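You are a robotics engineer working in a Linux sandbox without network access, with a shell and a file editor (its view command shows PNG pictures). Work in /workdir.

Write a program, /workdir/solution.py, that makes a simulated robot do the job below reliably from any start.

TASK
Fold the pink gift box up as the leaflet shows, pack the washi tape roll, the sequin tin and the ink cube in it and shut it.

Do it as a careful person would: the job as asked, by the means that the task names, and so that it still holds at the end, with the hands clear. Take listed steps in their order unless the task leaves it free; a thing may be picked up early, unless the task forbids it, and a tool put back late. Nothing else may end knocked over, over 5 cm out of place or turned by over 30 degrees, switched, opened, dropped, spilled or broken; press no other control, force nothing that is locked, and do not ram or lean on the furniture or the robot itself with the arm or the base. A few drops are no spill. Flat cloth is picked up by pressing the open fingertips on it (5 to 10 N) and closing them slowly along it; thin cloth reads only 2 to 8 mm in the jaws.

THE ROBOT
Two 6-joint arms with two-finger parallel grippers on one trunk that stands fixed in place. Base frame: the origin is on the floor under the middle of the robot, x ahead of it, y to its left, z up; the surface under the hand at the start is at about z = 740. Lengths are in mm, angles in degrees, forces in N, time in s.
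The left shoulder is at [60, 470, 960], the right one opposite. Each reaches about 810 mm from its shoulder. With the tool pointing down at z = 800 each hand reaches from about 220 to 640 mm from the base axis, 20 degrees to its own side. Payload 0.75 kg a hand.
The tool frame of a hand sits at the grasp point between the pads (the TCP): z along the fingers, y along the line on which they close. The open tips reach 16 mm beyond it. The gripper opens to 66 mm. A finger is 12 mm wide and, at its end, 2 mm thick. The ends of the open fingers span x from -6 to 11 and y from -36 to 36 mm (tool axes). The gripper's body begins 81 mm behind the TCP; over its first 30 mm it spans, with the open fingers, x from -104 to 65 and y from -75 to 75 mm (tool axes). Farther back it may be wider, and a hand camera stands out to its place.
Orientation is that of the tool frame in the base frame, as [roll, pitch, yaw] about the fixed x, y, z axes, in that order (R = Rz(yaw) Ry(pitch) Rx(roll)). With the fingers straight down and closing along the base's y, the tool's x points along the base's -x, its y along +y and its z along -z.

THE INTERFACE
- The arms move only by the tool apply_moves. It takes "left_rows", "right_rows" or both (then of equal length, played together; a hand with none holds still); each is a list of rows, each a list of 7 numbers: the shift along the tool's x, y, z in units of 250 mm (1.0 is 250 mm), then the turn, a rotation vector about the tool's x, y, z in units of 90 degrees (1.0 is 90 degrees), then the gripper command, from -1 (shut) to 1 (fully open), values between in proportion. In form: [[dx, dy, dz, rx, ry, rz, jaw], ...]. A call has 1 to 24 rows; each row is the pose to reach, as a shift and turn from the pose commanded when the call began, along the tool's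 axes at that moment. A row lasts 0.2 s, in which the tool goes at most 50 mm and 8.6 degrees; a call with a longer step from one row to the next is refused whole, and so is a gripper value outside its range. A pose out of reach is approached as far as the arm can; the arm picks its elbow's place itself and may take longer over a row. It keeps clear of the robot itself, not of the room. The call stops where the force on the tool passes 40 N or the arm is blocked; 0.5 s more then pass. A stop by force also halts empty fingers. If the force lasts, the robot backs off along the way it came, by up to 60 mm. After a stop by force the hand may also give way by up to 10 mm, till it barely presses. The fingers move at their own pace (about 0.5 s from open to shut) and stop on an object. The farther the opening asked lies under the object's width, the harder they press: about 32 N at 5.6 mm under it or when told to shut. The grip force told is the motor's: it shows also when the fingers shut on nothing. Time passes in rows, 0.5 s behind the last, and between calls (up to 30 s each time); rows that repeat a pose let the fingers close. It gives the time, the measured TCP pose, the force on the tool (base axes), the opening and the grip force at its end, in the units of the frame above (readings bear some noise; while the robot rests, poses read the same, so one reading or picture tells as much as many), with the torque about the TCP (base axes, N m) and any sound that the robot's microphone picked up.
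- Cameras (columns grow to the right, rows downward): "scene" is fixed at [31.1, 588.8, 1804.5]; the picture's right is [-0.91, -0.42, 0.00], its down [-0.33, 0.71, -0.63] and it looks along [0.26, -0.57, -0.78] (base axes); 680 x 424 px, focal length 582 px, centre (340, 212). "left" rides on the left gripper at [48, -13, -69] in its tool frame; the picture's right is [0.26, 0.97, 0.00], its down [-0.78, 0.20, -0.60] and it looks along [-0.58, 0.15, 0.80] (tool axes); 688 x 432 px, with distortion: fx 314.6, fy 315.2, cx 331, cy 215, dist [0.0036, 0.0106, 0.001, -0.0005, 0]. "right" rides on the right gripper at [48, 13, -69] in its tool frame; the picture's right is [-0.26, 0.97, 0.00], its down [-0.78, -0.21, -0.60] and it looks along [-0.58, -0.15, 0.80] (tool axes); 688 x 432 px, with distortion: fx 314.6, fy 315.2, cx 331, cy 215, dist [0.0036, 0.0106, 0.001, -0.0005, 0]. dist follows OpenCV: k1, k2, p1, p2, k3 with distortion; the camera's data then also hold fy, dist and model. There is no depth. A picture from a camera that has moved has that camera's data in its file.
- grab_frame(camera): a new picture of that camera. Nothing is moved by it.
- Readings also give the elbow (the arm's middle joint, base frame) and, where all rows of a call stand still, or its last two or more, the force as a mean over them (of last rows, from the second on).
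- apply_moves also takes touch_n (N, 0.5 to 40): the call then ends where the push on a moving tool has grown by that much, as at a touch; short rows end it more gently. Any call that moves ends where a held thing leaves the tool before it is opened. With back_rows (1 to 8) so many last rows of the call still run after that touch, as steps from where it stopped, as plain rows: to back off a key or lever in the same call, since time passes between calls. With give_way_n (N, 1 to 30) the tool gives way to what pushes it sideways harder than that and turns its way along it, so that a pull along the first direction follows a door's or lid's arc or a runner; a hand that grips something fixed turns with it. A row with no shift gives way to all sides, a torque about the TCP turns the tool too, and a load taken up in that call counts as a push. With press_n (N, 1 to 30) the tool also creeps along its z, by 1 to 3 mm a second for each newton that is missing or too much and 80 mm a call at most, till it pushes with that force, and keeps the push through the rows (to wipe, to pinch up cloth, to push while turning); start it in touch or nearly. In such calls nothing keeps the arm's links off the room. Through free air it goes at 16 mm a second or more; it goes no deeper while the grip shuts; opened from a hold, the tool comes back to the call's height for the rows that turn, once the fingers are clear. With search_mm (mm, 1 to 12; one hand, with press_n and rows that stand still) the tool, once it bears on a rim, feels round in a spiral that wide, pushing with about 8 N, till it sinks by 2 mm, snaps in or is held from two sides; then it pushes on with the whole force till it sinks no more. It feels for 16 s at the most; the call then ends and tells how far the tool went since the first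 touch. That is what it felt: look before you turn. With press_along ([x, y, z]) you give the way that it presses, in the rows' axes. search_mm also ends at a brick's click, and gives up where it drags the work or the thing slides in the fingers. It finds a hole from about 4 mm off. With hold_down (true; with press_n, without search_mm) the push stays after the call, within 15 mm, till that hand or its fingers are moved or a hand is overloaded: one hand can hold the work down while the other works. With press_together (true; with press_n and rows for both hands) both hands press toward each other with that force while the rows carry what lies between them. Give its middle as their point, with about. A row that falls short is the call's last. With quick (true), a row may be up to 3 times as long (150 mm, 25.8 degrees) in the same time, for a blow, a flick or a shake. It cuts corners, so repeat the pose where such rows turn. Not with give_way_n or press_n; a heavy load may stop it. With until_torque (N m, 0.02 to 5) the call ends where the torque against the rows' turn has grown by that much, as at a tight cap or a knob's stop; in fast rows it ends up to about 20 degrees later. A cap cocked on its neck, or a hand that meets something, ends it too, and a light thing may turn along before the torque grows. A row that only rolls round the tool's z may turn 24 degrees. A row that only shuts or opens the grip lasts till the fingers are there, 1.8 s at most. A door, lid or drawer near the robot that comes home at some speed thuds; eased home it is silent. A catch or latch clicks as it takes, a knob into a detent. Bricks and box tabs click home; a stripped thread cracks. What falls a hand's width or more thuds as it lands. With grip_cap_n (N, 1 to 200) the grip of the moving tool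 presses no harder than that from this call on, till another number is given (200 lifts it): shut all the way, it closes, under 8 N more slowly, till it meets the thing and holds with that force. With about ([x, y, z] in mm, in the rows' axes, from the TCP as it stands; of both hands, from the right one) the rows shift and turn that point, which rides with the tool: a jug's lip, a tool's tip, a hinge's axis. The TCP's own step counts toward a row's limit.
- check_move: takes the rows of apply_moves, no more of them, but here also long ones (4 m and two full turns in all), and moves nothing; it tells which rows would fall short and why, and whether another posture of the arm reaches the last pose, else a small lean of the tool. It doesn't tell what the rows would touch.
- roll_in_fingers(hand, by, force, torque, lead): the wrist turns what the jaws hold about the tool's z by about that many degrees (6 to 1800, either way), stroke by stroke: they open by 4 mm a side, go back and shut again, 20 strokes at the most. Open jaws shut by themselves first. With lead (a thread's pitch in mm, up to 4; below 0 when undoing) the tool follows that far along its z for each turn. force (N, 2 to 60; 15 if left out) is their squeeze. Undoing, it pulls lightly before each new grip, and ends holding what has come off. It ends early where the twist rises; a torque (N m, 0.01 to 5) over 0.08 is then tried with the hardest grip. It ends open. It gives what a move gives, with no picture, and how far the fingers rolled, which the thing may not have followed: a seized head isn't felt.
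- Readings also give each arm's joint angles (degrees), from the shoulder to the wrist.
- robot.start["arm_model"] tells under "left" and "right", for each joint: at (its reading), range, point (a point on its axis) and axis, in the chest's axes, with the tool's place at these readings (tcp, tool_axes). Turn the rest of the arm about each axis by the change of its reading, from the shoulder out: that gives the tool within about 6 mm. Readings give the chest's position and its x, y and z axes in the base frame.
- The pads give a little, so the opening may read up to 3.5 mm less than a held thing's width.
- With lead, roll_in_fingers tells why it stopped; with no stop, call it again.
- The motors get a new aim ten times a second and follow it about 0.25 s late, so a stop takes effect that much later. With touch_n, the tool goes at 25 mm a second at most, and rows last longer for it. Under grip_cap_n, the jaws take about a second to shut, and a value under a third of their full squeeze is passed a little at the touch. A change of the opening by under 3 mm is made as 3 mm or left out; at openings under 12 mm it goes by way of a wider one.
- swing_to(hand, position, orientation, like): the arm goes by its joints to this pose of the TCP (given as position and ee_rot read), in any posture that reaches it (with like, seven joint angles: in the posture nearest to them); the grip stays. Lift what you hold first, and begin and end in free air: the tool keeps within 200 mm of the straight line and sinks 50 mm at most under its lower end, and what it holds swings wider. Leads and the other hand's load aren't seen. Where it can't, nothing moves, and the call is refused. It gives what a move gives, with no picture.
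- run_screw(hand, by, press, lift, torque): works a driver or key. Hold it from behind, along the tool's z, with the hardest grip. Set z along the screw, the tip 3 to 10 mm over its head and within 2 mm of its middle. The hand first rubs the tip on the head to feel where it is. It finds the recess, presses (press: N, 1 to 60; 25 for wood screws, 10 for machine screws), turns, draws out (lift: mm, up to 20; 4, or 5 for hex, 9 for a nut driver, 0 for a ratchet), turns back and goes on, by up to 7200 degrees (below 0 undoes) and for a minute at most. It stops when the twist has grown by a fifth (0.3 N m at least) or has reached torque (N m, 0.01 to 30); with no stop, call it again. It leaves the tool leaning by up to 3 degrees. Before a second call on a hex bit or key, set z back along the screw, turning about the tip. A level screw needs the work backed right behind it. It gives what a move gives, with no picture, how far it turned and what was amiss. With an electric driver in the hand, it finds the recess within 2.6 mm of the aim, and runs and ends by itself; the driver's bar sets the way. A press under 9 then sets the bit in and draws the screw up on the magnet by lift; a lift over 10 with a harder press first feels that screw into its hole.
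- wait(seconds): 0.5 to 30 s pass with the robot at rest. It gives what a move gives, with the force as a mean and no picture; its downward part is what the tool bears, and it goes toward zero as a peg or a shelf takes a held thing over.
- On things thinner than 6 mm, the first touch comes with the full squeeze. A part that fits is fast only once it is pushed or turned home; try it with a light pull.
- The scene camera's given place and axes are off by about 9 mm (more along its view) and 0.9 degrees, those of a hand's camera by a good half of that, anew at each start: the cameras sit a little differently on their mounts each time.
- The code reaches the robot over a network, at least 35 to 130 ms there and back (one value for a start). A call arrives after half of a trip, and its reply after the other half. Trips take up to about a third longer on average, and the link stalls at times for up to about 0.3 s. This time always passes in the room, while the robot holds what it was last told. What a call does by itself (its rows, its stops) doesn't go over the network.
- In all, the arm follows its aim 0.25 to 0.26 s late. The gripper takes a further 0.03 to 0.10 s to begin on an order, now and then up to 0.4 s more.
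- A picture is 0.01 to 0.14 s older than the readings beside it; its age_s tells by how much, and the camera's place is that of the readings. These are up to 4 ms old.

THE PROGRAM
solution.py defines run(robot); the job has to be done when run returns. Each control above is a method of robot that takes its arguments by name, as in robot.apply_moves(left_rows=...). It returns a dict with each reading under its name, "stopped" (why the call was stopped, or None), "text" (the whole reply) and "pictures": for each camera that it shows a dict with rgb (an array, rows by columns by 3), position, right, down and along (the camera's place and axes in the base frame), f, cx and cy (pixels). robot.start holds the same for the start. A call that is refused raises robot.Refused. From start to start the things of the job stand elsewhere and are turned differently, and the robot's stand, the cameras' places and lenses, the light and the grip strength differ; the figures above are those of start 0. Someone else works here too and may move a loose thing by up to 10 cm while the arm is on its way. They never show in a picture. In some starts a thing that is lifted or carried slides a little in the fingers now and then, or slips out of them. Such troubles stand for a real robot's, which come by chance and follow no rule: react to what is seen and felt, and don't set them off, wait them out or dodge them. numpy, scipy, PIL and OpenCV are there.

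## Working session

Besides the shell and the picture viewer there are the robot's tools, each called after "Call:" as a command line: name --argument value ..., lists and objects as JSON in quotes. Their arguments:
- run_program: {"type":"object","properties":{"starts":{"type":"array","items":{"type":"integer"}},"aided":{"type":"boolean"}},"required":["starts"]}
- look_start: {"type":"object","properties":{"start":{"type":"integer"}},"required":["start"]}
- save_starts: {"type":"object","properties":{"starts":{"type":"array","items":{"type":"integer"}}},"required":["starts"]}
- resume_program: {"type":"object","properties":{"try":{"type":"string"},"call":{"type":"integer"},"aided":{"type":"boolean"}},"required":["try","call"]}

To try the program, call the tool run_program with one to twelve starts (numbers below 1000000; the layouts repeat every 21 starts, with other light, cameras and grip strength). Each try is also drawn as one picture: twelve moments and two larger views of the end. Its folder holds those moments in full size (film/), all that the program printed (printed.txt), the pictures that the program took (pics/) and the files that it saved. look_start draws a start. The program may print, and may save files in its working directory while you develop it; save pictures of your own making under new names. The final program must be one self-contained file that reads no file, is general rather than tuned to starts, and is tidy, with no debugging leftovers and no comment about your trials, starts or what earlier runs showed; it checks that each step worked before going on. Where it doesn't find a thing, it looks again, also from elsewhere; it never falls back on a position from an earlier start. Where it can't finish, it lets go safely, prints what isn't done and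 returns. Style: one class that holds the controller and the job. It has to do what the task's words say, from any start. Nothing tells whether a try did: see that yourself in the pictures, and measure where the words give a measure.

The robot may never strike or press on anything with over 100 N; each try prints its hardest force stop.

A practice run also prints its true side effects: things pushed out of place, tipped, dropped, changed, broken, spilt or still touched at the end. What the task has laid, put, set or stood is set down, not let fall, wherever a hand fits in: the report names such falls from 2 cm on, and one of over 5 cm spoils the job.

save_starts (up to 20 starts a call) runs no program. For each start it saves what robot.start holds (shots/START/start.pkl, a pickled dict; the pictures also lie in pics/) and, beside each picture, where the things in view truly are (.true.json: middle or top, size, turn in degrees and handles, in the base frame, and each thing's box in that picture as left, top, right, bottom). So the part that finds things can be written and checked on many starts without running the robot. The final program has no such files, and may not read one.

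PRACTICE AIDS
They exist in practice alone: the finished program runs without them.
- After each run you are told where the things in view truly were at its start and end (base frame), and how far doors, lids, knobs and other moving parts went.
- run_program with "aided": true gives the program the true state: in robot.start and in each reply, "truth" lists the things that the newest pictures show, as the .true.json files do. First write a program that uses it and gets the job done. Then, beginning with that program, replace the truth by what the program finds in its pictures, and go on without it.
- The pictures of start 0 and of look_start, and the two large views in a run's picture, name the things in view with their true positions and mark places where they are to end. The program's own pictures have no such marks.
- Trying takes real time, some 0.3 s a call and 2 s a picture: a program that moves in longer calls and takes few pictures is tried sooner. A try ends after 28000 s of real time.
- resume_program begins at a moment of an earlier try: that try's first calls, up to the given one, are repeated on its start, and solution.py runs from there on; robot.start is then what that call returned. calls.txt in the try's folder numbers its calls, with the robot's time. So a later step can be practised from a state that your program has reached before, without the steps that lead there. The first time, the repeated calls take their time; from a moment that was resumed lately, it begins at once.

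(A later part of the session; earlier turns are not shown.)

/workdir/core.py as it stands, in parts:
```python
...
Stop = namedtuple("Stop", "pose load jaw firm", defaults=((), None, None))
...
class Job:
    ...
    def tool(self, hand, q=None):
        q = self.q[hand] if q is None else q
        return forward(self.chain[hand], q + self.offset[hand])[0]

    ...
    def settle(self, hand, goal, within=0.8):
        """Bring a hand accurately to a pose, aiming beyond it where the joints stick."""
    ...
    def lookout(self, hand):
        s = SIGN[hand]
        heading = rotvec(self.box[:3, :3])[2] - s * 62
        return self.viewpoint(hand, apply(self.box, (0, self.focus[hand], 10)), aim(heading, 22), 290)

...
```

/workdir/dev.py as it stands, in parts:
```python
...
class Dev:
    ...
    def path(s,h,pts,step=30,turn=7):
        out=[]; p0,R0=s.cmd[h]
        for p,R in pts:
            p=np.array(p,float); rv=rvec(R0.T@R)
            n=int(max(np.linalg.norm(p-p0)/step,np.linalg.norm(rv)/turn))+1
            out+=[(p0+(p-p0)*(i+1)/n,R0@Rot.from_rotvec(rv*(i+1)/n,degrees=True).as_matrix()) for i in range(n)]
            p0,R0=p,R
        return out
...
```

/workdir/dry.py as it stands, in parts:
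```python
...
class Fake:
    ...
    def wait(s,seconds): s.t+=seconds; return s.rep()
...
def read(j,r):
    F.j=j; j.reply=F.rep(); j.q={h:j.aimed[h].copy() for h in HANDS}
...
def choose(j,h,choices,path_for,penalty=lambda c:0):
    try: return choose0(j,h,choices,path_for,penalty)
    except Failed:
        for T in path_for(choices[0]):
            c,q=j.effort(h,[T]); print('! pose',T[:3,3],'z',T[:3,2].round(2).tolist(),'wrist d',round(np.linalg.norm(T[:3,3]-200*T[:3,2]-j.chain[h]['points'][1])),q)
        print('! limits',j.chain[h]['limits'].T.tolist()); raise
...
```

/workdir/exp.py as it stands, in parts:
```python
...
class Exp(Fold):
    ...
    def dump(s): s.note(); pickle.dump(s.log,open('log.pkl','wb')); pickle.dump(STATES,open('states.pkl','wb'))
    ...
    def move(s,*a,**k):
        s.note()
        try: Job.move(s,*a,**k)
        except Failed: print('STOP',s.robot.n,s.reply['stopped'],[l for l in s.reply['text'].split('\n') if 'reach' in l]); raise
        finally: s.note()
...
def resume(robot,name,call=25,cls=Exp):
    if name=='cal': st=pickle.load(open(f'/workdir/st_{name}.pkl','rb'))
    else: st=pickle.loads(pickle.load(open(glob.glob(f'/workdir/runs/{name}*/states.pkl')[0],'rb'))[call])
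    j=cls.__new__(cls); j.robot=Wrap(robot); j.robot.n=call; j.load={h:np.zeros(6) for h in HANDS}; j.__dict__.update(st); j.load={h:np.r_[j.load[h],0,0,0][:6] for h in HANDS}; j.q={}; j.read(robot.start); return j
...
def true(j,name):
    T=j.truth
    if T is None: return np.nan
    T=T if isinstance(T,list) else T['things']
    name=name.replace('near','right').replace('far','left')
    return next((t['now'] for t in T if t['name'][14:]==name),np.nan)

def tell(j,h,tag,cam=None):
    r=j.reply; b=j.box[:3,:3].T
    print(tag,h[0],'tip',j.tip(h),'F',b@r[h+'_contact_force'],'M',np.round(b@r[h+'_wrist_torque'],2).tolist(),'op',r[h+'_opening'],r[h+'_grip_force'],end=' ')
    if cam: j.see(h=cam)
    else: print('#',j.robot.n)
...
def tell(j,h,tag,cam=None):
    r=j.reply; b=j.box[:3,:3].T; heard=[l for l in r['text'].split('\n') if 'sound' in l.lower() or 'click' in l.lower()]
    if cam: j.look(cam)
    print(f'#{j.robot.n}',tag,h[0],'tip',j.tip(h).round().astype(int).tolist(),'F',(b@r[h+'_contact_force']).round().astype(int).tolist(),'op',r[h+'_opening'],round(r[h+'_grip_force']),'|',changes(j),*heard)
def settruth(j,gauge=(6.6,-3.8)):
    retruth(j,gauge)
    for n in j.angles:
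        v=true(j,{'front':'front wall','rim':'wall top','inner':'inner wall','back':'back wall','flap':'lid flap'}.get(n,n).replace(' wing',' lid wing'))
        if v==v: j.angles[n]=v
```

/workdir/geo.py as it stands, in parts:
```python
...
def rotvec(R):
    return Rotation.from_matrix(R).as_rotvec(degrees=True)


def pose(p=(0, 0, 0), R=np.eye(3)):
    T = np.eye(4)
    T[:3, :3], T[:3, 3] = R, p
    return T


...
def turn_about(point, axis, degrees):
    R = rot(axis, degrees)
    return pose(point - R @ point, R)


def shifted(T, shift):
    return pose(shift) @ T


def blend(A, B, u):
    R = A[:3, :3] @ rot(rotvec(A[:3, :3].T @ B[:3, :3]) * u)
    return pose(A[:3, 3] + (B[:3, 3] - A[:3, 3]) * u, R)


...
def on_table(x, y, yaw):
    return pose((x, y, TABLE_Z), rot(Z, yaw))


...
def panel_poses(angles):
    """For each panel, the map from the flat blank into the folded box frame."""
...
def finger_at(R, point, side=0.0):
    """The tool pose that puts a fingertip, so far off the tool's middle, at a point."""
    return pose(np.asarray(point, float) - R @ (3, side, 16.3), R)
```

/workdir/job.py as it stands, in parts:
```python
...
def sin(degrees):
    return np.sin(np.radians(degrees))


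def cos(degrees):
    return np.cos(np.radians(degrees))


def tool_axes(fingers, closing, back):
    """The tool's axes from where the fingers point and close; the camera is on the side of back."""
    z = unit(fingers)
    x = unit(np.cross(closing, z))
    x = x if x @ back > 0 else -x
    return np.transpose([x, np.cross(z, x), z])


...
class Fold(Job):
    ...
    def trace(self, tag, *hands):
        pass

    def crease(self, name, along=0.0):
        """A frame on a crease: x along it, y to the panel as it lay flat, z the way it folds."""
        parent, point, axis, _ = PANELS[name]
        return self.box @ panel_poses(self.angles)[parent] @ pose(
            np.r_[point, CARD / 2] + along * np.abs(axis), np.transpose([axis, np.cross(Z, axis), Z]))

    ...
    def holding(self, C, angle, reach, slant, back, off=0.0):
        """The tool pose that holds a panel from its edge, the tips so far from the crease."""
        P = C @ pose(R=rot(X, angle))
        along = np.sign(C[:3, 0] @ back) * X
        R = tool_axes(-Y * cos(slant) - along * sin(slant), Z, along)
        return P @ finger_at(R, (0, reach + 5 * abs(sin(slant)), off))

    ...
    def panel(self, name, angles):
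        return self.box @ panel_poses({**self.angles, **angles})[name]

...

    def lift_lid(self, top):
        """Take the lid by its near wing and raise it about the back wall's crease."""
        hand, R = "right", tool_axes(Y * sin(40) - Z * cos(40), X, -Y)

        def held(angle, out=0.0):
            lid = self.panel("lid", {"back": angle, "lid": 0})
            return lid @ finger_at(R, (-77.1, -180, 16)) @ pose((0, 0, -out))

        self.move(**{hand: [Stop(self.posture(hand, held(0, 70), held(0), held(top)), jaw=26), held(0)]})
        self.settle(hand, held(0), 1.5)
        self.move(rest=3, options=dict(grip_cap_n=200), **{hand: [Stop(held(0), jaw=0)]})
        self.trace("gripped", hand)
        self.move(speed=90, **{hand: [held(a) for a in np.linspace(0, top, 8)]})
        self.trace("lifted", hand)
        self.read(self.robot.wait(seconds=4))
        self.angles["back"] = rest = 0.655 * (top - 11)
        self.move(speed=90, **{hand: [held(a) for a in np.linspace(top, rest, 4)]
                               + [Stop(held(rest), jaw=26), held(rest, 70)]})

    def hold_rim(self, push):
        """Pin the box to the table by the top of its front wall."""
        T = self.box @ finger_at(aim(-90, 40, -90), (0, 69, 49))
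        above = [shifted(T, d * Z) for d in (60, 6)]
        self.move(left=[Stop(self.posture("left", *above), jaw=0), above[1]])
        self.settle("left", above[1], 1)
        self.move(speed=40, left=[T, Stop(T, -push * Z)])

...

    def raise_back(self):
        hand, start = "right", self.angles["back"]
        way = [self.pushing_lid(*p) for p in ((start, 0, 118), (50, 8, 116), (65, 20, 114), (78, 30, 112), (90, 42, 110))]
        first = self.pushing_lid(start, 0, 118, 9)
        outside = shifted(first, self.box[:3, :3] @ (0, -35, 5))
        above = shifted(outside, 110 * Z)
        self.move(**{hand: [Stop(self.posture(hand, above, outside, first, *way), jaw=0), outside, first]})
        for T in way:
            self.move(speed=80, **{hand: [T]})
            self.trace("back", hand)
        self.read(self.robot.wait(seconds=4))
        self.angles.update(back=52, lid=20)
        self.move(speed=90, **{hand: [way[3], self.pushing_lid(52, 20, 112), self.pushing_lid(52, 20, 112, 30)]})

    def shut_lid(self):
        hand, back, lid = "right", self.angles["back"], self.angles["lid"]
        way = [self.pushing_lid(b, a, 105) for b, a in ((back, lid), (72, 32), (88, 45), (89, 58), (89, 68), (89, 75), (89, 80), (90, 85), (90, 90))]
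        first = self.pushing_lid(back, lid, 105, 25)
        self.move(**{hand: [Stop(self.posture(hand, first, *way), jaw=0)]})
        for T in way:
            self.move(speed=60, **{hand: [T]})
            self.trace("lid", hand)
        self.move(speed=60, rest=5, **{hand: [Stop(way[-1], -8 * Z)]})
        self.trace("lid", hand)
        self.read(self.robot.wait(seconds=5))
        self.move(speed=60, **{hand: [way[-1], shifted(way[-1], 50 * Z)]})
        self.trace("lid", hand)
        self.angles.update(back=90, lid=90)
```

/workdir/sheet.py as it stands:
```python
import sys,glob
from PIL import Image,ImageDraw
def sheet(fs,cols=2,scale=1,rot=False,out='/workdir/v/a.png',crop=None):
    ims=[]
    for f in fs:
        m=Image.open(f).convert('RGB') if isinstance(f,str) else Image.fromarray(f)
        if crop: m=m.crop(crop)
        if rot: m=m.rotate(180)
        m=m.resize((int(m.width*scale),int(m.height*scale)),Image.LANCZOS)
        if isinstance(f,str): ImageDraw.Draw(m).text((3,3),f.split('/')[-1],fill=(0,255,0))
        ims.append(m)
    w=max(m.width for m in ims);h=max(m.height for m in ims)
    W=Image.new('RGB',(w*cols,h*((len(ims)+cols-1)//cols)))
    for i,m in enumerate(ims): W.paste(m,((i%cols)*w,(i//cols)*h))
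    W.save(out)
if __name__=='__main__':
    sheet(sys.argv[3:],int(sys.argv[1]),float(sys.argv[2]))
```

```bash
cd /workdir && ls runs | tail -8 && ls runs/064_start3 runs/064_start3/film && cat runs/065_start3/printed.txt && ls shots shots/0 && python - <<'E'
import json
print(json.dumps(json.load(open(sorted(__import__('glob').glob('shots/3/pics/*scene*.true.json')+__import__('glob').glob('shots/3/*scene*.true.json'))[0])),indent=None)[:5000])
E
```

```text
058_start3
059_start3
060_start3
061_start3
062_start3
063_start3
064_start3
065_start3
runs/064_start3:
calls.txt
film
film.png
log.pkl
pics
printed.txt
solution.py
states.pkl

runs/064_start3/film:
00_1067s.png
01_1067s.png
02_1067s.png
03_1124s.png
04_1124s.png
05_1124s.png
06_1124s.png
07_1124s.png
08_1124s.png
09_1146s.png
10_1146s.png
11_1146s.png
above [1.0, 30.0, 68.0] [0.4, 0.8, 1.5] [85.1, 86.7, 98.0, 88.6, 91.3, 91.4, 90.1] []
part [1.0, 34.0, 60.0] [-4.3, -6.4, 2.6] [85.8, 87.8, 98.0, 88.5, 91.3, 91.4, 90.1] []
back [-1.0, 32.0, 62.0] [5.4, 6.7, -3.3] [86.2, 86.7, 98.0, 88.5, 91.3, 91.4, 90.1] []
flush [1.0, 38.0, 53.0] [-3.8, -4.3, 2.6] [89.6, 88.3, 97.9, 88.2, 91.3, 91.4, 90.1] []
up [-2.0, 33.0, 47.0] [5.6, 8.2, -3.1] [93.3, 87.5, 97.9, 88.2, 91.3, 91.4, 90.1] []
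up [2.0, 34.0, 70.0] [1.3, 2.7, -3.4] [85.0, 86.5, 97.9, 88.6, 91.3, 91.4, 90.1] []
hard [-2.0, 37.0, 42.0] [-3.0, -5.2, 14.8] [92.7, 90.6, 102.3, 88.2, 91.1, 91.4, 90.1] []
up [-2.0, 38.0, 46.0] [2.3, 1.7, -3.1] [91.1, 90.0, 98.3, 88.2, 90.9, 91.4, 90.1] []
up [0.0, 38.0, 51.0] [4.0, 5.5, -3.7] [89.9, 88.7, 98.2, 88.2, 90.9, 91.4, 90.1] []
up [1.0, 35.0, 53.0] [5.6, 7.3, -4.1] [90.6, 87.0, 98.2, 88.2, 90.9, 91.4, 90.1] []
up [1.0, 39.0, 74.0] [5.8, 8.0, -4.2] [85.4, 86.5, 98.2, 88.6, 90.9, 91.4, 90.1] []
later [2.0, 40.0, 82.0] [1.3, 2.2, -1.7] [85.4, 86.5, 98.2, 88.6, 90.9, 91.4, 90.1] []
shots:
0
1
10
11
12
13
14
15
16
17
18
19
2
3
4
5
6
7
8
9

shots/0:
pics
start.pkl
{"time_s": 0.0, "things": [{"name": "pink gift box", "centre": [416.0, 35.0, 741.0], "size": [163.0, 143.0, 3.0], "yaw": 179.0, "tilt": 0, "foot_top_z": [740.0, 743.0], "box": [240, 181, 334, 233]}, {"name": "washi tape roll", "centre": [380.0, -333.0, 750.0], "size": [49.0, 49.0, 20.0], "yaw": -89.0, "tilt": 0, "foot_top_z": [740.0, 760.0], "box": [360, 287, 386, 313]}, {"name": "pink gift box inside", "top": [416.0, 33.0, 743.0], "size": [136.0, 106.0], "yaw": 179.0}, {"name": "sequin tin", "centre": [453.0, -317.0, 750.0], "size": [42.0, 42.0, 20.0], "yaw": -84.0, "tilt": 0, "foot_top_z": [740.0, 760.0], "box": [387, 269, 409, 291]}, {"name": "ink cube", "centre": [537.0, -336.0, 750.0], "size": [35.0, 35.0, 20.0], "yaw": -82.0, "tilt": 0, "foot_top_z": [740.0, 760.0], "box": [425, 257, 450, 281]}, {"name": "pink gift box right side", "centre": [312.0, 37.0, 741.0], "moves": "turns", "axis": [0.02, 1.0, 0.0], "pivot": [335.0, 37.0, 741.0], "now": 0.0, "shut_open": [90.0, 0.0], "box": [223, 203, 269, 240]}, {"name": "price board", "centre": [409.0, -487.0, 777.0], "size": [60.0, 5.0, 48.0], "yaw": -90.0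, "tilt": 0, "foot_top_z": [753.0, 801.0], "box": [431, 313, 460, 352]}, {"name": "ball nut", "centre": [329.0, -455.0, 752.0], "size": [26.0, 26.0, 23.0], "yaw": -90.0, "tilt": 0, "foot_top_z": [740.0, 763.0], "box": [386, 346, 401, 362]}, {"name": "pink gift box right front ear", "centre": [314.0, 134.0, 741.0], "handles": [[319.0, 156.0, 741.0]], "moves": "turns", "axis": [1.0, -0.02, 0.0], "pivot": [313.0, 105.0, 741.0], "now": -0.0, "shut_open": [90.0, 0.0], "box": [217, 192, 239, 209]}, {"name": "pink gift box lid flap", "centre": [411.0, -233.0, 741.0], "handles": [[411.0, -244.0, 741.0]], "moves": "turns", "axis": [-1.0, 0.02, 0.0], "pivot": [411.0, -215.0, 741.0], "now": 0.0, "shut_open": [90.0, 0.0], "box": [318, 251, 384, 286]}, {"name": "pink gift box front wall", "centre": [418.0, 129.0, 741.0], "moves": "turns", "axis": [1.0, -0.02, 0.0], "pivot": [418.0, 107.0, 741.0], "now": -0.0, "shut_open": [90.0, 0.0], "box": [231, 173, 301, 202]}, {"name": "pink gift box right back ear", "centre": [310.0, -57.0, 741.0], "handles": [[314.0, -76.0, 741.0]], "moves": "turns", "axis": [-1.0, 0.02, 0.0], "pivot": [310.0, -31.0, 741.0], "now": 0.0, "shut_open": [90.0, 0.0], "box": [251, 233, 280, 251]}, {"name": "header sign", "centre": [489.0, -487.0, 779.0], "size": [124.0, 10.0, 60.0], "yaw": -90.0, "tilt": 0, "foot_top_z": [749.0, 809.0], "box": [451, 280, 512, 342]}, {"name": "pink gift box wall top", "centre": [419.0, 155.0, 741.0], "moves": "turns", "axis": [1.0, -0.02, 0.0], "pivot": [418.0, 152.0, 741.0], "now": -0.0, "shut_open": [90.0, 0.0], "box": [232, 173, 291, 193]}, {"name": "pink gift box back wall", "centre": [414.0, -59.0, 741.0], "moves": "turns", "axis": [-1.0, 0.02, 0.0], "pivot": [415.0, -37.0, 741.0], "now": -0.0, "shut_open": [90.0, 0.0], "box": [270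, 209, 345, 244]}, {"name": "stand post", "centre": [574.0, -452.0, 835.0], "size": [18.0, 18.0, 174.0], "yaw": -90.0, "tilt": 0, "foot_top_z": [747.0, 922.0], "box": [490, 218, 515, 293]}]}
```

View /workdir/start0/pics/000_scene.png

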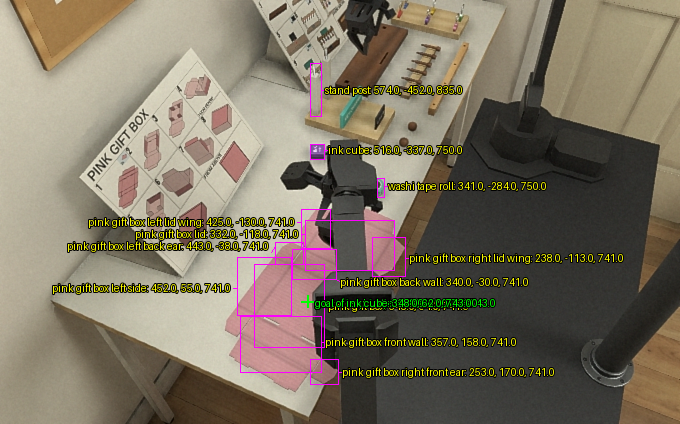

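View /workdir/runs/065_start3/film.png

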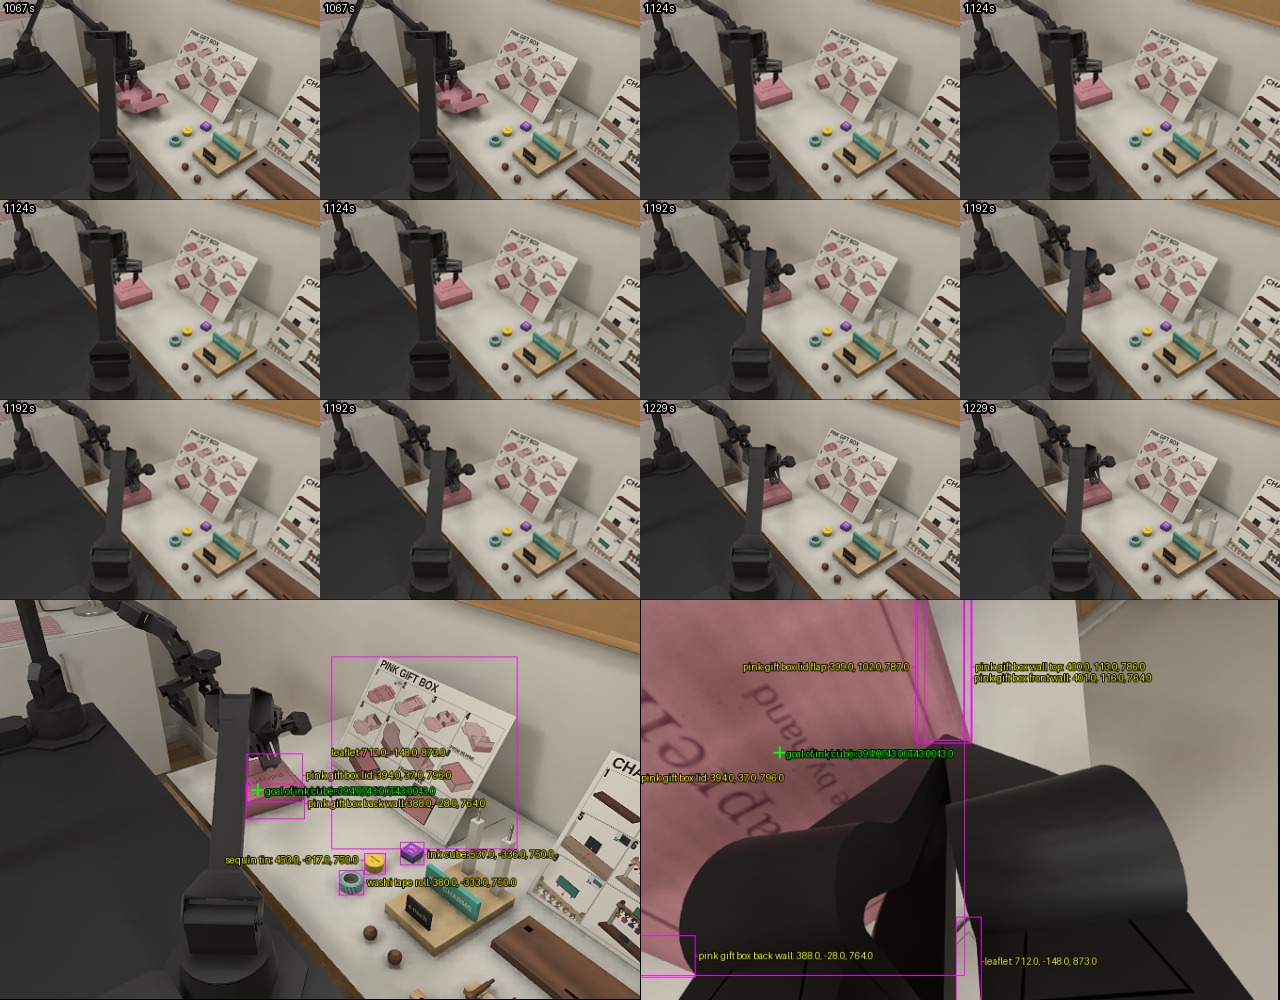

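```bash
cd /workdir && cat runs/064_start3/printed.txt | tail -40; cat runs/064_start3/solution.py; python - <<'E'
import pickle
L=pickle.load(open('runs/065_start3/log.pkl','rb'))
T=L[-1]['truth']; T=T if isinstance(T,list) else T['things']
for t in T: print({k:v for k,v in t.items() if k not in('box',)})
E
```

```text
#548 back r tip [-2, -225, 59] F [4, 2, -5] op 0.0 16 | RIM=94 FLAP=98 FW=89 IN=86 LID=2 fW=91 nW=88 fS=90 nS=92 BW=25 fBE=93 box(397, 47, -5, 1)
#550 back r tip [2, -168, 132] F [1, 0, -5] op 0.0 16 | LID=6 BW=47 box(397, 47, -5, 2)
#552 back r tip [1, -105, 153] F [-5, -5, 1] op 0.0 15 | LID=10 BW=69 box(397, 47, -5, 3)
#554 back r tip [1, -49, 154] F [-3, -5, 1] op 0.0 16 | BW=90
#556 back r tip [1, 0, 129] F [-4, -6, 1] op 0.0 16 | LID=39
#559 rest r tip [-4, -163, 134] F [5, 3, -4] op 0.0 15 | LID=19 BW=47 box(397, 47, -5, 2)
#562 lid r tip [2, -146, 130] F [-3, -4, 2] op 0.0 16 | 
#564 lid r tip [1, -64, 146] F [-3, -4, 1] op 0.0 16 | LID=24 BW=75 box(397, 47, -5, 3)
#566 lid r tip [1, -4, 125] F [-3, -5, 1] op 0.0 16 | LID=39 BW=91 box(398, 47, -5, 4)
#568 lid r tip [2, 15, 105] F [-5, -7, 2] op 0.0 15 | LID=56 nW=89
#570 lid r tip [1, 23, 91] F [-4, -7, 1] op 0.0 16 | LID=66 box(398, 47, -5, 3)
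#572 lid r tip [0, 28, 78] F [-3, -8, 2] op 0.0 15 | LID=73
#574 lid r tip [-1, 31, 69] F [-4, -7, 2] op 0.0 15 | LID=78 nBE=94
#576 lid r tip [-1, 33, 58] F [-5, -7, 2] op 0.0 16 | LID=85
#578 lid r tip [-1, 34, 49] F [-4, -8, 2] op 0.0 16 | LID=90 nW=88
#580 lid r tip [-3, 29, 43] F [3, 5, 3] op 0.0 15 | LID=94 BW=89 box(398, 47, -5, 0)
#583 lid r tip [-1, 32, 93] F [1, 2, -3] op 0.0 16 | LID=85 BW=87 nBE=93 box(398, 47, -5, 1)
#586 peek l tip [-72, 127, 159] F [4, -3, -1] op 66.1 0 |  box(398, 47, -5, 0)
#588 peek r tip [-74, -127, 162] F [4, 6, -2] op 65.5 0 | 
#591 peek r tip [-72, -126, 158] F [-3, -5, -1] op 65.5 0 | 
import sys; sys.path.insert(0,'/workdir')
from exp import *
def run(robot):
    j=resume(robot,'062',544)
    try: go(j)
    finally: j.dump()
def go(j):
    fake=j.robot.start.get('fake')
    def peek(h):
        j.move(**{h:[Stop(j.posture(h,j.lookout(h)),jaw=66)]}); tell(j,h,'peek',h); settruth(j)
    loud=lambda t,*hs:[tell(j,k,t,k) for k in hs]
    j.trace=lambda t,*hs:0
    h='right'
    j.trace=loud
    j.moving=('back','lid','near wing','far wing','flap')
    j.angles['back']=25; j.moving=()
    j.raise_back(); tell(j,h,'rest',h); settruth(j)
    j.shut_lid(); j.withdraw('left'); j.focus=dict(left=25,right=-25); peek('left'); peek(h); j.read(j.robot.wait(seconds=20)); peek(h)
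{'name': 'pink gift box', 'centre': [394.0, 45.0, 741.0], 'size': [163.0, 143.0, 3.0], 'yaw': 175.0, 'tilt': 0, 'foot_top_z': [740.0, 743.0]}
{'name': 'washi tape roll', 'centre': [380.0, -333.0, 750.0], 'size': [49.0, 49.0, 20.0], 'yaw': -89.0, 'tilt': 0, 'foot_top_z': [740.0, 760.0]}
{'name': 'pink gift box inside', 'top': [394.0, 43.0, 743.0], 'size': [136.0, 106.0], 'yaw': 175.0}
{'name': 'sequin tin', 'centre': [453.0, -317.0, 750.0], 'size': [42.0, 42.0, 20.0], 'yaw': -84.0, 'tilt': 0, 'foot_top_z': [740.0, 760.0]}
{'name': 'ink cube', 'centre': [537.0, -336.0, 750.0], 'size': [35.0, 35.0, 20.0], 'yaw': -82.0, 'tilt': 0, 'foot_top_z': [740.0, 760.0]}
{'name': 'pink gift box lid flap', 'centre': [399.0, 102.0, 787.0], 'handles': [[399.0, 102.0, 776.0]], 'moves': 'turns', 'axis': [-1.0, 0.09, 0.0], 'pivot': [399.0, 102.0, 805.0], 'now': 98.2, 'shut_open': [90.0, 0.0]}
{'name': 'pink gift box lid', 'centre': [394.0, 37.0, 796.0], 'moves': 'turns', 'axis': [-1.0, 0.09, 0.0], 'pivot': [388.0, -29.0, 786.0], 'now': 85.4, 'shut_open': [90.0, 0.0]}
{'name': 'pink gift box wall top', 'centre': [400.0, 113.0, 786.0], 'moves': 'turns', 'axis': [1.0, -0.09, 0.0], 'pivot': [401.0, 117.0, 786.0], 'now': 93.7, 'shut_open': [90.0, 0.0]}
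{'name': 'pink gift box inner wall', 'centre': [400.0, 109.0, 764.0], 'handles': [[400.0, 109.0, 750.0]], 'moves': 'turns', 'axis': [1.0, -0.09, 0.0], 'pivot': [400.0, 110.0, 786.0], 'now': 85.4, 'shut_open': [90.0, 0.0]}
{'name': 'pink gift box front wall', 'centre': [401.0, 116.0, 764.0], 'moves': 'turns', 'axis': [1.0, -0.09, 0.0], 'pivot': [401.0, 116.0, 741.0], 'now': 89.4, 'shut_open': [90.0, 0.0]}
{'name': 'pink gift box left lid wing', 'centre': [470.0, 35.0, 780.0], 'handles': [[471.0, 47.0, 769.0]], 'moves': 'turns', 'axis': [0.09, 0.99, 0.14], 'pivot': [470.0, 30.0, 796.0], 'now': 90.9, 'shut_open': [90.0, 0.0]}
{'name': 'pink gift box left side', 'centre': [475.0, 38.0, 764.0], 'moves': 'turns', 'axis': [-0.09, -1.0, 0.0], 'pivot': [475.0, 38.0, 741.0], 'now': 90.1, 'shut_open': [90.0, 0.0]}
{'name': 'pink gift box right lid wing', 'centre': [317.0, 49.0, 780.0], 'handles': [[318.0, 60.0, 769.0]], 'moves': 'turns', 'axis': [-0.09, -0.99, -0.14], 'pivot': [317.0, 43.0, 796.0], 'now': 88.6, 'shut_open': [90.0, 0.0]}
{'name': 'pink gift box right side', 'centre': [314.0, 52.0, 764.0], 'moves': 'turns', 'axis': [0.09, 1.0, 0.0], 'pivot': [313.0, 52.0, 741.0], 'now': 91.4, 'shut_open': [90.0, 0.0]}
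{'name': 'pink gift box back wall', 'centre': [388.0, -28.0, 764.0], 'moves': 'turns', 'axis': [-1.0, 0.09, 0.0], 'pivot': [388.0, -26.0, 741.0], 'now': 86.5, 'shut_open': [90.0, 0.0]}
{'name': 'pink gift box left back ear', 'centre': [444.0, -28.0, 764.0], 'handles': [[425.0, -27.0, 755.0]], 'moves': 'turns', 'axis': [0.0, 0.0, -1.0], 'pivot': [469.0, -30.0, 765.0], 'now': 89.6, 'shut_open': [90.0, 0.0]}
```

```bash
cd /workdir && cp job.py job_table_order.py
python - <<'E'
import re
s=open('job.py').read()
s=s.replace('''    def crease(self, name, along=0.0):
        """A frame on a crease: x along it, y to the panel as it lay flat, z the way it folds."""
        parent, point, axis, _ = PANELS[name]
        return self.box @ panel_poses(self.angles)[parent] @ pose(''','''    def crease(self, name, along=0.0, angles={}):
        """A frame on a crease: x along it, y to the panel as it lay flat, z the way it folds."""
        parent, point, axis, _ = PANELS[name]
        return self.panel(parent, angles) @ pose(''')
a=s.index('    def lift_lid'); b=s.index('    def hold_rim')
s=s[:a]+'''    def take_front(self):
        """Take the box by its double front wall."""
        T = self.box @ finger_at(tool_axes(-Z, Y, -X), (0, 68, 20))
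        above = shifted(T, 34 * Z)
        self.move(left=[Stop(self.posture("left", shifted(T, 80 * Z), T), jaw=32), above])
        self.settle("left", above, 1.5)
        self.move(speed=70, left=[T])
        self.settle("left", T, 1.5)
        self.move(rest=4, options=dict(grip_cap_n=200), left=[Stop(T, jaw=0)])
        self.handle = inv(self.box) @ self.tool("left")
        self.trace("front", "left")

    def slide_to(self, goal):
        """Slide the box by its front wall to a place and hold it down there."""
        self.move(speed=60, left=[blend(self.box, goal, u) @ self.handle for u in np.linspace(0, 1, 5)])
        self.settle("left", goal @ self.handle, 1.5)
        self.move(left=[Stop(goal @ self.handle, -12 * Z)])
        self.box = goal

    def raise_back(self):
        """Tip the box till its lid can be taken, set it down again and lift the back wall upright."""
        def tipped(angle):
            return self.box @ turn_about(np.array([0, 73, 0.0]), X, -angle) @ inv(self.box)

        def held(slant, tilt, back, flap, out=0.0):
            C = self.crease("flap", -10, {"back": back, "lid": 0})
            return tipped(tilt) @ self.holding(C, flap, 13, slant, -X) @ pose((0, 0, -out))

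        slant, posture = self.choose(
            "right", range(0, 41, 10), lambda s: [held(s, 15, -3, 17, 60), held(s, 15, -3, 17), held(s, 0, 90, 0)])
        print("! back", slant, posture)
        self.move(speed=60, left=[tipped(a) @ self.box @ self.handle for a in np.linspace(0, 15, 4)])
        self.trace("tipped", "left")
        self.move(right=[Stop(posture, jaw=50)])
        self.trace("before", "right")
        self.move(right=[held(slant, 15, -3, 17)])
        self.settle("right", held(slant, 15, -3, 17), 2)
        self.trace("around", "right")
        self.move(rest=3, options=dict(grip_cap_n=200), right=[Stop(held(slant, 15, -3, 17), jaw=0)])
        self.trace("gripped", "right")
        shares = np.linspace(0, 1, 12)
        self.move(left=[Stop(tipped(15 - 15 * u) @ self.box @ self.handle, -12 * Z * u ** 4) for u in shares],
                  right=[held(slant, 15 - 15 * u, 35 * u - 3, 17 - 12 * u) for u in shares])
        self.trace("lowered", "right")
        self.move(speed=110, right=[held(slant, 0, a, 0) for a in np.linspace(36, 90, 8)])
        self.trace("upright", "right")
        self.read(self.robot.wait(seconds=5))
        self.angles["back"] = rest = 48
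        self.move(speed=110, right=[held(slant, 0, a, 0) for a in np.linspace(90, rest, 6)]
                  + [Stop(held(slant, 0, rest, 0), jaw=40), held(slant, 0, rest, 0, 50)])

    def turn_leaf(self, name, along, reach, back, slants, top, give=(0, 0)):
        """Take a wing or the flap of the raised lid and turn it in, while the lid gives way so far."""
        start, lean, bend = self.angles[name], self.angles["back"], self.angles["lid"]
        rest = 0.655 * (top - 11)

        def held(slant, angle, out=0.0):
            share = np.clip((angle - rest) / (top - rest), 0, 1)
            C = self.crease(name, along, {"back": lean - give[0] * share, "lid": bend - give[1] * share})
            return self.holding(C, angle, reach, slant, back) @ pose((0, 0, -out))

        slant, posture = self.choose("right", slants, lambda s: [held(s, start, 55)] + [
            held(s, a) for a in np.linspace(start, top, 6)])
        print("!", name, slant, posture)
        self.move(right=[Stop(posture, jaw=30), held(slant, start)])
        self.settle("right", held(slant, start), 1.5)
        self.trace("around", "right")
        self.move(rest=3, options=dict(grip_cap_n=200), right=[Stop(held(slant, start), jaw=0)])
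        self.moving = (name,)
        for part in np.array_split(np.linspace(start, top, 16), 2):
            self.move(speed=110, right=[held(slant, a) for a in part])
            self.trace("turned", "right")
        self.read(self.robot.wait(seconds=5))
        self.angles[name] = rest
        self.move(speed=110, right=[held(slant, a) for a in np.linspace(top, rest, 6)]
                  + [Stop(held(slant, rest), jaw=22), held(slant, rest, 60)])
        self.moving = ()

    def peg_flap(self, top):
        """Push the half-open jaws down over the flap's crease and squeeze the flap towards the lid."""
        lid, start = self.panel("lid", {}), self.angles["flap"]

        def astride(slant, depth, opening, push=0.0):
            R = tool_axes(Y * cos(slant) + X * sin(slant), Z, -X)
            return Stop(lid @ finger_at(R, (0, -249.8 + depth, opening / 2 - 1)), push * lid[:3, 1], opening)

        slant, posture = self.choose("right", (0, 10, 20), lambda s: [astride(s, d, 26).pose for d in (-60, 34)])
        self.move(right=[Stop(posture, jaw=26), astride(slant, -28, 26)])
        self.settle("right", astride(slant, -28, 26).pose, 1.5)
        self.trace("over", "right")
        for depth, push in ((-8, 3), (8, 5), (22, 5), (36, 2)):
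            self.move(speed=50, right=[astride(slant, depth, 26, push)])
            self.trace("plunge", "right")
        self.move(speed=50, rest=3, options=dict(grip_cap_n=200), right=[astride(slant, 38, 5 + 35 * sin(top))._replace(jaw=12)])
        self.trace("squeezed", "right")
        self.read(self.robot.wait(seconds=5))
        self.angles["flap"] = 0.62 * (top - 11)
        self.move(speed=80, right=[astride(slant, 36, 48), astride(slant, -50, 48)])

'''+s[b:]
a=s.rindex('    def raise_back'); b=s.index('    def shut_lid')
s=s[:a]+s[b:]
open('job.py','w').write(s)
E
cat > solution.py <<'E'
import sys; sys.path.insert(0,'/workdir')
from exp import *
def run(robot):
    j=resume(robot,'059',316)
    try: go(j)
    finally: j.dump()
def go(j):
    def peek(h):
        j.move(**{h:[Stop(j.posture(h,j.lookout(h)),jaw=66)]}); tell(j,h,'peek',h); settruth(j)
    j.trace=lambda t,*hs:[tell(j,k,t,k) for k in hs]
    tell(j,'right','start','right'); settruth(j); print('!',j.box[:2,3],rotvec(j.box[:3,:3])[2],j.angles)
    j.take_front(); j.slide_to(on_table(415,60,0)); j.trace('slid','left')
    j.raise_back(); j.trace('rest','right'); settruth(j)
    j.slide_to(on_table(410,45,-15)); j.trace('slid','right'); settruth(j)
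    for w in ('near wing','far wing'):
        j.turn_leaf(w,-200,20,-Y,(40,48,55),140); j.trace('rest','right'); settruth(j)
    j.slide_to(on_table(410,40,5)); j.trace('slid','right'); settruth(j)
    j.turn_leaf('flap',-10,14,-X,range(10,51,10),105,(15,12)); j.trace('rest','right'); settruth(j)
    j.peg_flap(168); j.trace('rest','right')
E
python dry.py
```

```text
! [426.6  21.2] 0.9999999999999998 {'front': 89.4, 'rim': 93.9, 'inner': 85.1, 'back': 0.0, 'lid': -0.0, 'flap': 0.3, 'far side': 90.4, 'far front ear': 93.6, 'far back ear': 93.0, 'far wing': 0.2, 'near side': 91.6, 'near front ear': 95.8, 'near back ear': 94.4, 'near wing': 0.4}
! back 10 [  7.3  20.6 131.4  93.7  57.  -62.9]
! raise_back:343 r [('finger/flap', 0)]
! near wing 40 [ 93.3  22.  124.4 -79.4  61.3  11.5]
! turn_leaf:359 r [('finger/flap', 0), ('body/', 0)]
! turn_leaf:362 r [('body/', 0), ('finger/near wing', 0)]
! turn_leaf:365 r [('body/', 0)]
! far wing 55 [16.3 48.8 63.  52.  88.6  6.6]
! turn_leaf:362 r [('finger/far wing', 0)]
! turn_leaf:365 r [('rail/flap', 3), ('cam/flap', 6)]
! turn_leaf:369 r [('rail/flap', 3), ('cam/flap', 6)]
! slide_to:309 l [('finger/front', 0), ('finger/rim', 0), ('finger/inner', 0)]
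! slide_to:311 l [('finger/front', 0), ('finger/rim', 0), ('finger/inner', 0)]
! flap 10 [ 21.1   8.1 114.9  55.7  46.7 -14.8]
! turn_leaf:362 r [('finger/flap', 0)]
! turn_leaf:365 r [('finger/lid', 0), ('cam/near wing', 1)]
! turn_leaf:369 r [('finger/lid', 0), ('cam/near wing', 1)]
! peg_flap:386 r [('finger/flap', 0)]
! peg_flap:386 r [('finger/flap', 0), ('finger/lid', 1)]
! peg_flap:386 r [('finger/flap', 0), ('finger/lid', 1)]
! peg_flap:388 r [('finger/flap', 0), ('finger/lid', 1)]
! peg_flap:392 r [('finger/flap', 0), ('finger/lid', 1)]
dry ok 130
```

```bash
cd /workdir && sed -i 's/(40,48,55),140/(52,),140/' solution.py && python dry.py | grep -v "finger/"
```

```text
! [426.6  21.2] 0.9999999999999998 {'front': 89.4, 'rim': 93.9, 'inner': 85.1, 'back': 0.0, 'lid': -0.0, 'flap': 0.3, 'far side': 90.4, 'far front ear': 93.6, 'far back ear': 93.0, 'far wing': 0.2, 'near side': 91.6, 'near front ear': 95.8, 'near back ear': 94.4, 'near wing': 0.4}
! back 10 [  7.3  20.6 131.4  93.7  57.  -62.9]
! near wing 52 [ 87.6  12.5 132.1 -85.2  46.6  10.5]
! turn_leaf:359 r [('body/', 6)]
! turn_leaf:365 r [('body/', 6)]
! turn_leaf:365 r [('rail/flap', 3)]
! turn_leaf:369 r [('rail/flap', 3)]
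! far wing 52 [16.2 52.3 57.5 52.3 93.   8.1]
! turn_leaf:365 r [('rail/flap', 3)]
! turn_leaf:369 r [('rail/flap', 3)]
! flap 10 [ 21.1   8.1 114.9  55.7  46.7 -14.8]
dry ok 130
```

```bash
cd /workdir && sed -i 's/(52,),140/(52,),138/; s/on_table(410,45,-15)/on_table(425,45,-18)/' solution.py && python dry.py | grep -v "finger/"
```

```text
! [426.6  21.2] 0.9999999999999998 {'front': 89.4, 'rim': 93.9, 'inner': 85.1, 'back': 0.0, 'lid': -0.0, 'flap': 0.3, 'far side': 90.4, 'far front ear': 93.6, 'far back ear': 93.0, 'far wing': 0.2, 'near side': 91.6, 'near front ear': 95.8, 'near back ear': 94.4, 'near wing': 0.4}
! back 10 [  7.3  20.6 131.4  93.7  57.  -62.9]
! near wing 52 [ 87.   14.8 128.1 -81.8  48.1   8.4]
! turn_leaf:359 r [('body/', 6)]
! turn_leaf:365 r [('body/', 6)]
! far wing 52 [15.4 50.8 60.5 53.1 90.4  8.3]
! flap 10 [ 21.1   8.1 114.9  55.7  46.7 -14.8]
dry ok 130
```

Call:
resume_program --try "059_start3" --call 316 --aided true

```text
start 3: the program crashed; ended at 628 s after 28 calls; force stops 0; side effects: gift box front is still touched; gift box inner is still touched; picture: runs/066_start3/film.png
truly, at the start (base frame, mm): pink gift box middle [416.0, 35.0, 741.0], turned 179.0 degrees; washi tape roll middle [380.0, -333.0, 750.0], turned -89.0 degrees; pink gift box inside top [416.0, 33.0, 743.0], turned 179.0 degrees; sequin tin middle [453.0, -317.0, 750.0], turned -84.0 degrees; ink cube middle [537.0, -336.0, 750.0], turned -82.0 degrees; pink gift box right side middle [312.0, 37.0, 741.0], turned to 0.0 degrees (shut 90.0, open 0.0); price board middle [409.0, -487.0, 777.0], turned -90.0 degrees; ball nut middle [329.0, -455.0, 752.0], turned -90.0 degrees; pink gift box right front ear middle [314.0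, 134.0, 741.0], turned to -0.0 degrees (shut 90.0, open 0.0); pink gift box lid flap middle [411.0, -233.0, 741.0], turned to 0.0 degrees (shut 90.0, open 0.0); pink gift box front wall middle [418.0, 129.0, 741.0], turned to -0.0 degrees (shut 90.0, open 0.0); pink gift box right back ear middle [310.0, -57.0, 741.0], turned to 0.0 degrees (shut 90.0, open 0.0); header sign middle [489.0, -487.0, 779.0], turned -90.0 degrees; pink gift box wall top middle [419.0, 155.0, 741.0], turned to -0.0 degrees (shut 90.0, open 0.0); pink gift box back wall middle [414.0, -59.0, 741.0], turned to -0.0 degrees (shut 90.0, open 0.0); stand post middle [574.0, -452.0, 835.0], turned -90.0 degrees
truly, at the end (base frame, mm): pink gift box middle [417.0, 48.0, 741.0], turned 162.0 degrees; washi tape roll middle [380.0, -333.0, 750.0], turned -89.0 degrees; pink gift box inside top [416.0, 46.0, 743.0], turned 162.0 degrees; sequin tin middle [453.0, -317.0, 750.0], turned -84.0 degrees; ink cube middle [537.0, -336.0, 750.0], turned -82.0 degrees; pink gift box front wall middle [439.0, 116.0, 764.0], turned to 89.5 degrees (shut 90.0, open 0.0); pink gift box inner wall middle [437.0, 110.0, 764.0], turned to 87.2 degrees (shut 90.0, open 0.0); pink gift box wall top middle [438.0, 113.0, 786.0], turned to 93.4 degrees (shut 90.0, open 0.0); pink gift box lid flap middle [338.0, -186.0, 830.0], turned to 0.4 degrees (shut 90.0, open 0.0); pink gift box left side middle [494.0, 22.0, 764.0], turned to 90.3 degrees (shut 90.0, open 0.0); pink gift box right side middle [340.0, 73.0, 764.0], turned to 91.6 degrees (shut 90.0, open 0.0); pink gift box right lid wing middle [273.0, -87.0, 794.0], turned to 0.4 degrees (shut 90.0, open 0.0); pink gift box lid middle [362.0, -114.0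, 792.0], turned to -2.6 degrees (shut 90.0, open 0.0); pink gift box left back ear middle [448.0, -33.0, 764.0], turned to 92.9 degrees (shut 90.0, open 0.0); pink gift box right back ear middle [343.0, 3.0, 763.0], turned to 94.3 degrees (shut 90.0, open 0.0); pink gift box back wall middle [388.0, -39.0, 752.0], turned to 28.7 degrees (shut 90.0, open 0.0)
truly, parts that move: pink gift box right side turns from 90 (shut) to 0 (open) degrees: 0 at the start, 0 to 91.6 on the way, 91.6 at the end; pink gift box right front ear turns from 90 (shut) to 0 (open) degrees: -0 at the start, -0 to -0 on the way, -0 at the end; pink gift box lid flap turns from 90 (shut) to 0 (open) degrees: 0 at the start, -2.7 to 13.7 on the way, 0.4 at the end; pink gift box front wall turns from 90 (shut) to 0 (open) degrees: -0 at the start, -0 to 90.5 on the way, 89.5 at the end; pink gift box right back ear turns from 90 (shut) to 0 (open) degrees: 0 at the start, 0 to 94.4 on the way, 94.3 at the end; pink gift box wall top turns from 90 (shut) to 0 (open) degrees: -0 at the start, -0 to 93.9 on the way, 93.4 at the end; pink gift box back wall turns from 90 (shut) to 0 (open) degrees: -0 at the start, -2.8 to 82.1 on the way, 28.7 at the end; pink gift box inner wall turns from 90 (shut) to 0 (open) degrees: 85.1 at the start, 85.1 to 87.2 on the way, 87.2 at the end
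#317 start r tip [-73, -125, 160] F [5, 5, -2] op 66.1 0 | RIM=94 FW=89 IN=85 fS=90 nS=92 fBE=93 nBE=94 box(420, 25, 1, 0)
! [426.6  21.2] 0.9999999999999998 {'front': 89.4, 'rim': 93.9, 'inner': 85.1, 'back': 0.0, 'lid': -0.0, 'flap': 0.3, 'far side': 90.4, 'far front ear': 93.6, 'far back ear': 93.0, 'far wing': 0.2, 'near side': 91.6, 'near front ear': 95.8, 'near back ear': 94.4, 'near wing': 0.4}
#322 front l tip [0, 68, 19] F [-6, 6, 0] op 8.7 20 | IN=87 box(420, 24, 1, 0)
#325 slid l tip [-1, 69, 18] F [1, -2, 4] op 8.7 20 |  box(407, 64, 0, 0)
! back 10 [  7.3  20.6 131.4  93.7  57.  -62.9]
#327 tipped l tip [0, 73, 21] F [6, -5, -4] op 8.7 20 |  box(408, 66, 0, 15)
#329 before r tip [-21, -300, 112] F [1, 0, 3] op 50.1 0 | LID=-2 BW=-3
#331 around r tip [-9, -253, 82] F [-3, -1, 2] op 50.1 0 | 
#333 gripped r tip [-9, -252, 85] F [1, -1, -4] op 2.2 20 | FLAP=14 LID=1 box(407, 65, 0, 14)
#335 lowered r tip [-10, -237, 103] F [1, -1, -5] op 2.0 20 | FLAP=3 fFE=90 LID=13 box(407, 61, 0, 2)
#337 upright r tip [-7, -73, 191] F [-6, -10, 0] op 2.2 20 | FLAP=-3 BW=81 box(407, 62, 0, 0)
#340 rest r tip [-23, -231, 181] F [4, 3, -2] op 40.0 0 | FLAP=0 LID=0 BW=39 box(407, 61, -1, 0)
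#343 slid r tip [35, -216, 182] F [3, 3, -2] op 40.0 0 |  box(417, 47, -18, 0)
! near wing 52 [ 89.3  17.9 136.7 -98.7  52.4  35.1]
STOP 344 None ["right hand out of reach, approached as far as the arm can: row 23 (row 23: the arm would meet the robot's body; short by 9.0 mm and 6.0 degrees)"]
Traceback (most recent call last):
  File "solution.py", line 5, in run
    try: go(j)
         ~~^^^
  File "solution.py", line 16, in go
    j.turn_leaf(w,-200,20,-Y,(52,),138); j.trace('rest','right'); settruth(j)
    ~~~~~~~~~~~^^^^^^^^^^^^^^^^^^^^^^^^
  File "/workdir/job.py", line 359, in turn_leaf
    self.move(right=[Stop(posture, jaw=30), held(slant, start)])
    ~~~~~~~~~^^^^^^^^^^^^^^^^^^^^^^^^^^^^^^^^^^^^^^^^^^^^^^^^^^^
  File "/workdir/exp.py", line 22, in move
    try: Job.move(s,*a,**k)
         ~~~~~~~~^^^^^^^^^^
  File "/workdir/core.py", line 177, in move
    raise Failed(self.reply["stopped"] or "a pose was out of reach")
core.Failed: a pose was out of reach
```

```bash
cd /workdir && ls runs/066_start3/pics | tail -5; python - <<'E'
import pickle
L=pickle.load(open('runs/066_start3/log.pkl','rb'))
for l in L[-12:]:
    T=l['truth']; T=T if isinstance(T,list) else T['things']
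    print({t['name'][14:]:t['now'] for t in T if 'now' in t and t['name'][14:] in('lid','back wall','lid flap')})
E
python sheet.py 3 0.7 $(ls runs/066_start3/film/*.png | sed -n '4,12p')
```

```text
395_right.png
399_right.json
399_right.png
402_right.json
402_right.png
{'back wall': 0.0, 'lid': -0.0, 'lid flap': 0.3}
{'back wall': -0.2, 'lid': 0.1, 'lid flap': 0.3}
{'back wall': 0.0, 'lid': -0.0, 'lid flap': 0.3}
{'lid': -0.0, 'lid flap': 0.3, 'back wall': -0.9}
{'lid flap': 0.3, 'lid': -2.0, 'back wall': -2.8}
{'lid flap': 0.3, 'lid': -2.0}
{'lid flap': 13.7, 'lid': 1.3}
{'lid flap': 3.4, 'lid': 12.9}
{'lid flap': -2.7, 'lid': 12.5, 'back wall': 81.0}
{'lid flap': 0.4, 'lid': 0.4, 'back wall': 38.8}
{'lid flap': 0.4, 'lid': 0.1}
```

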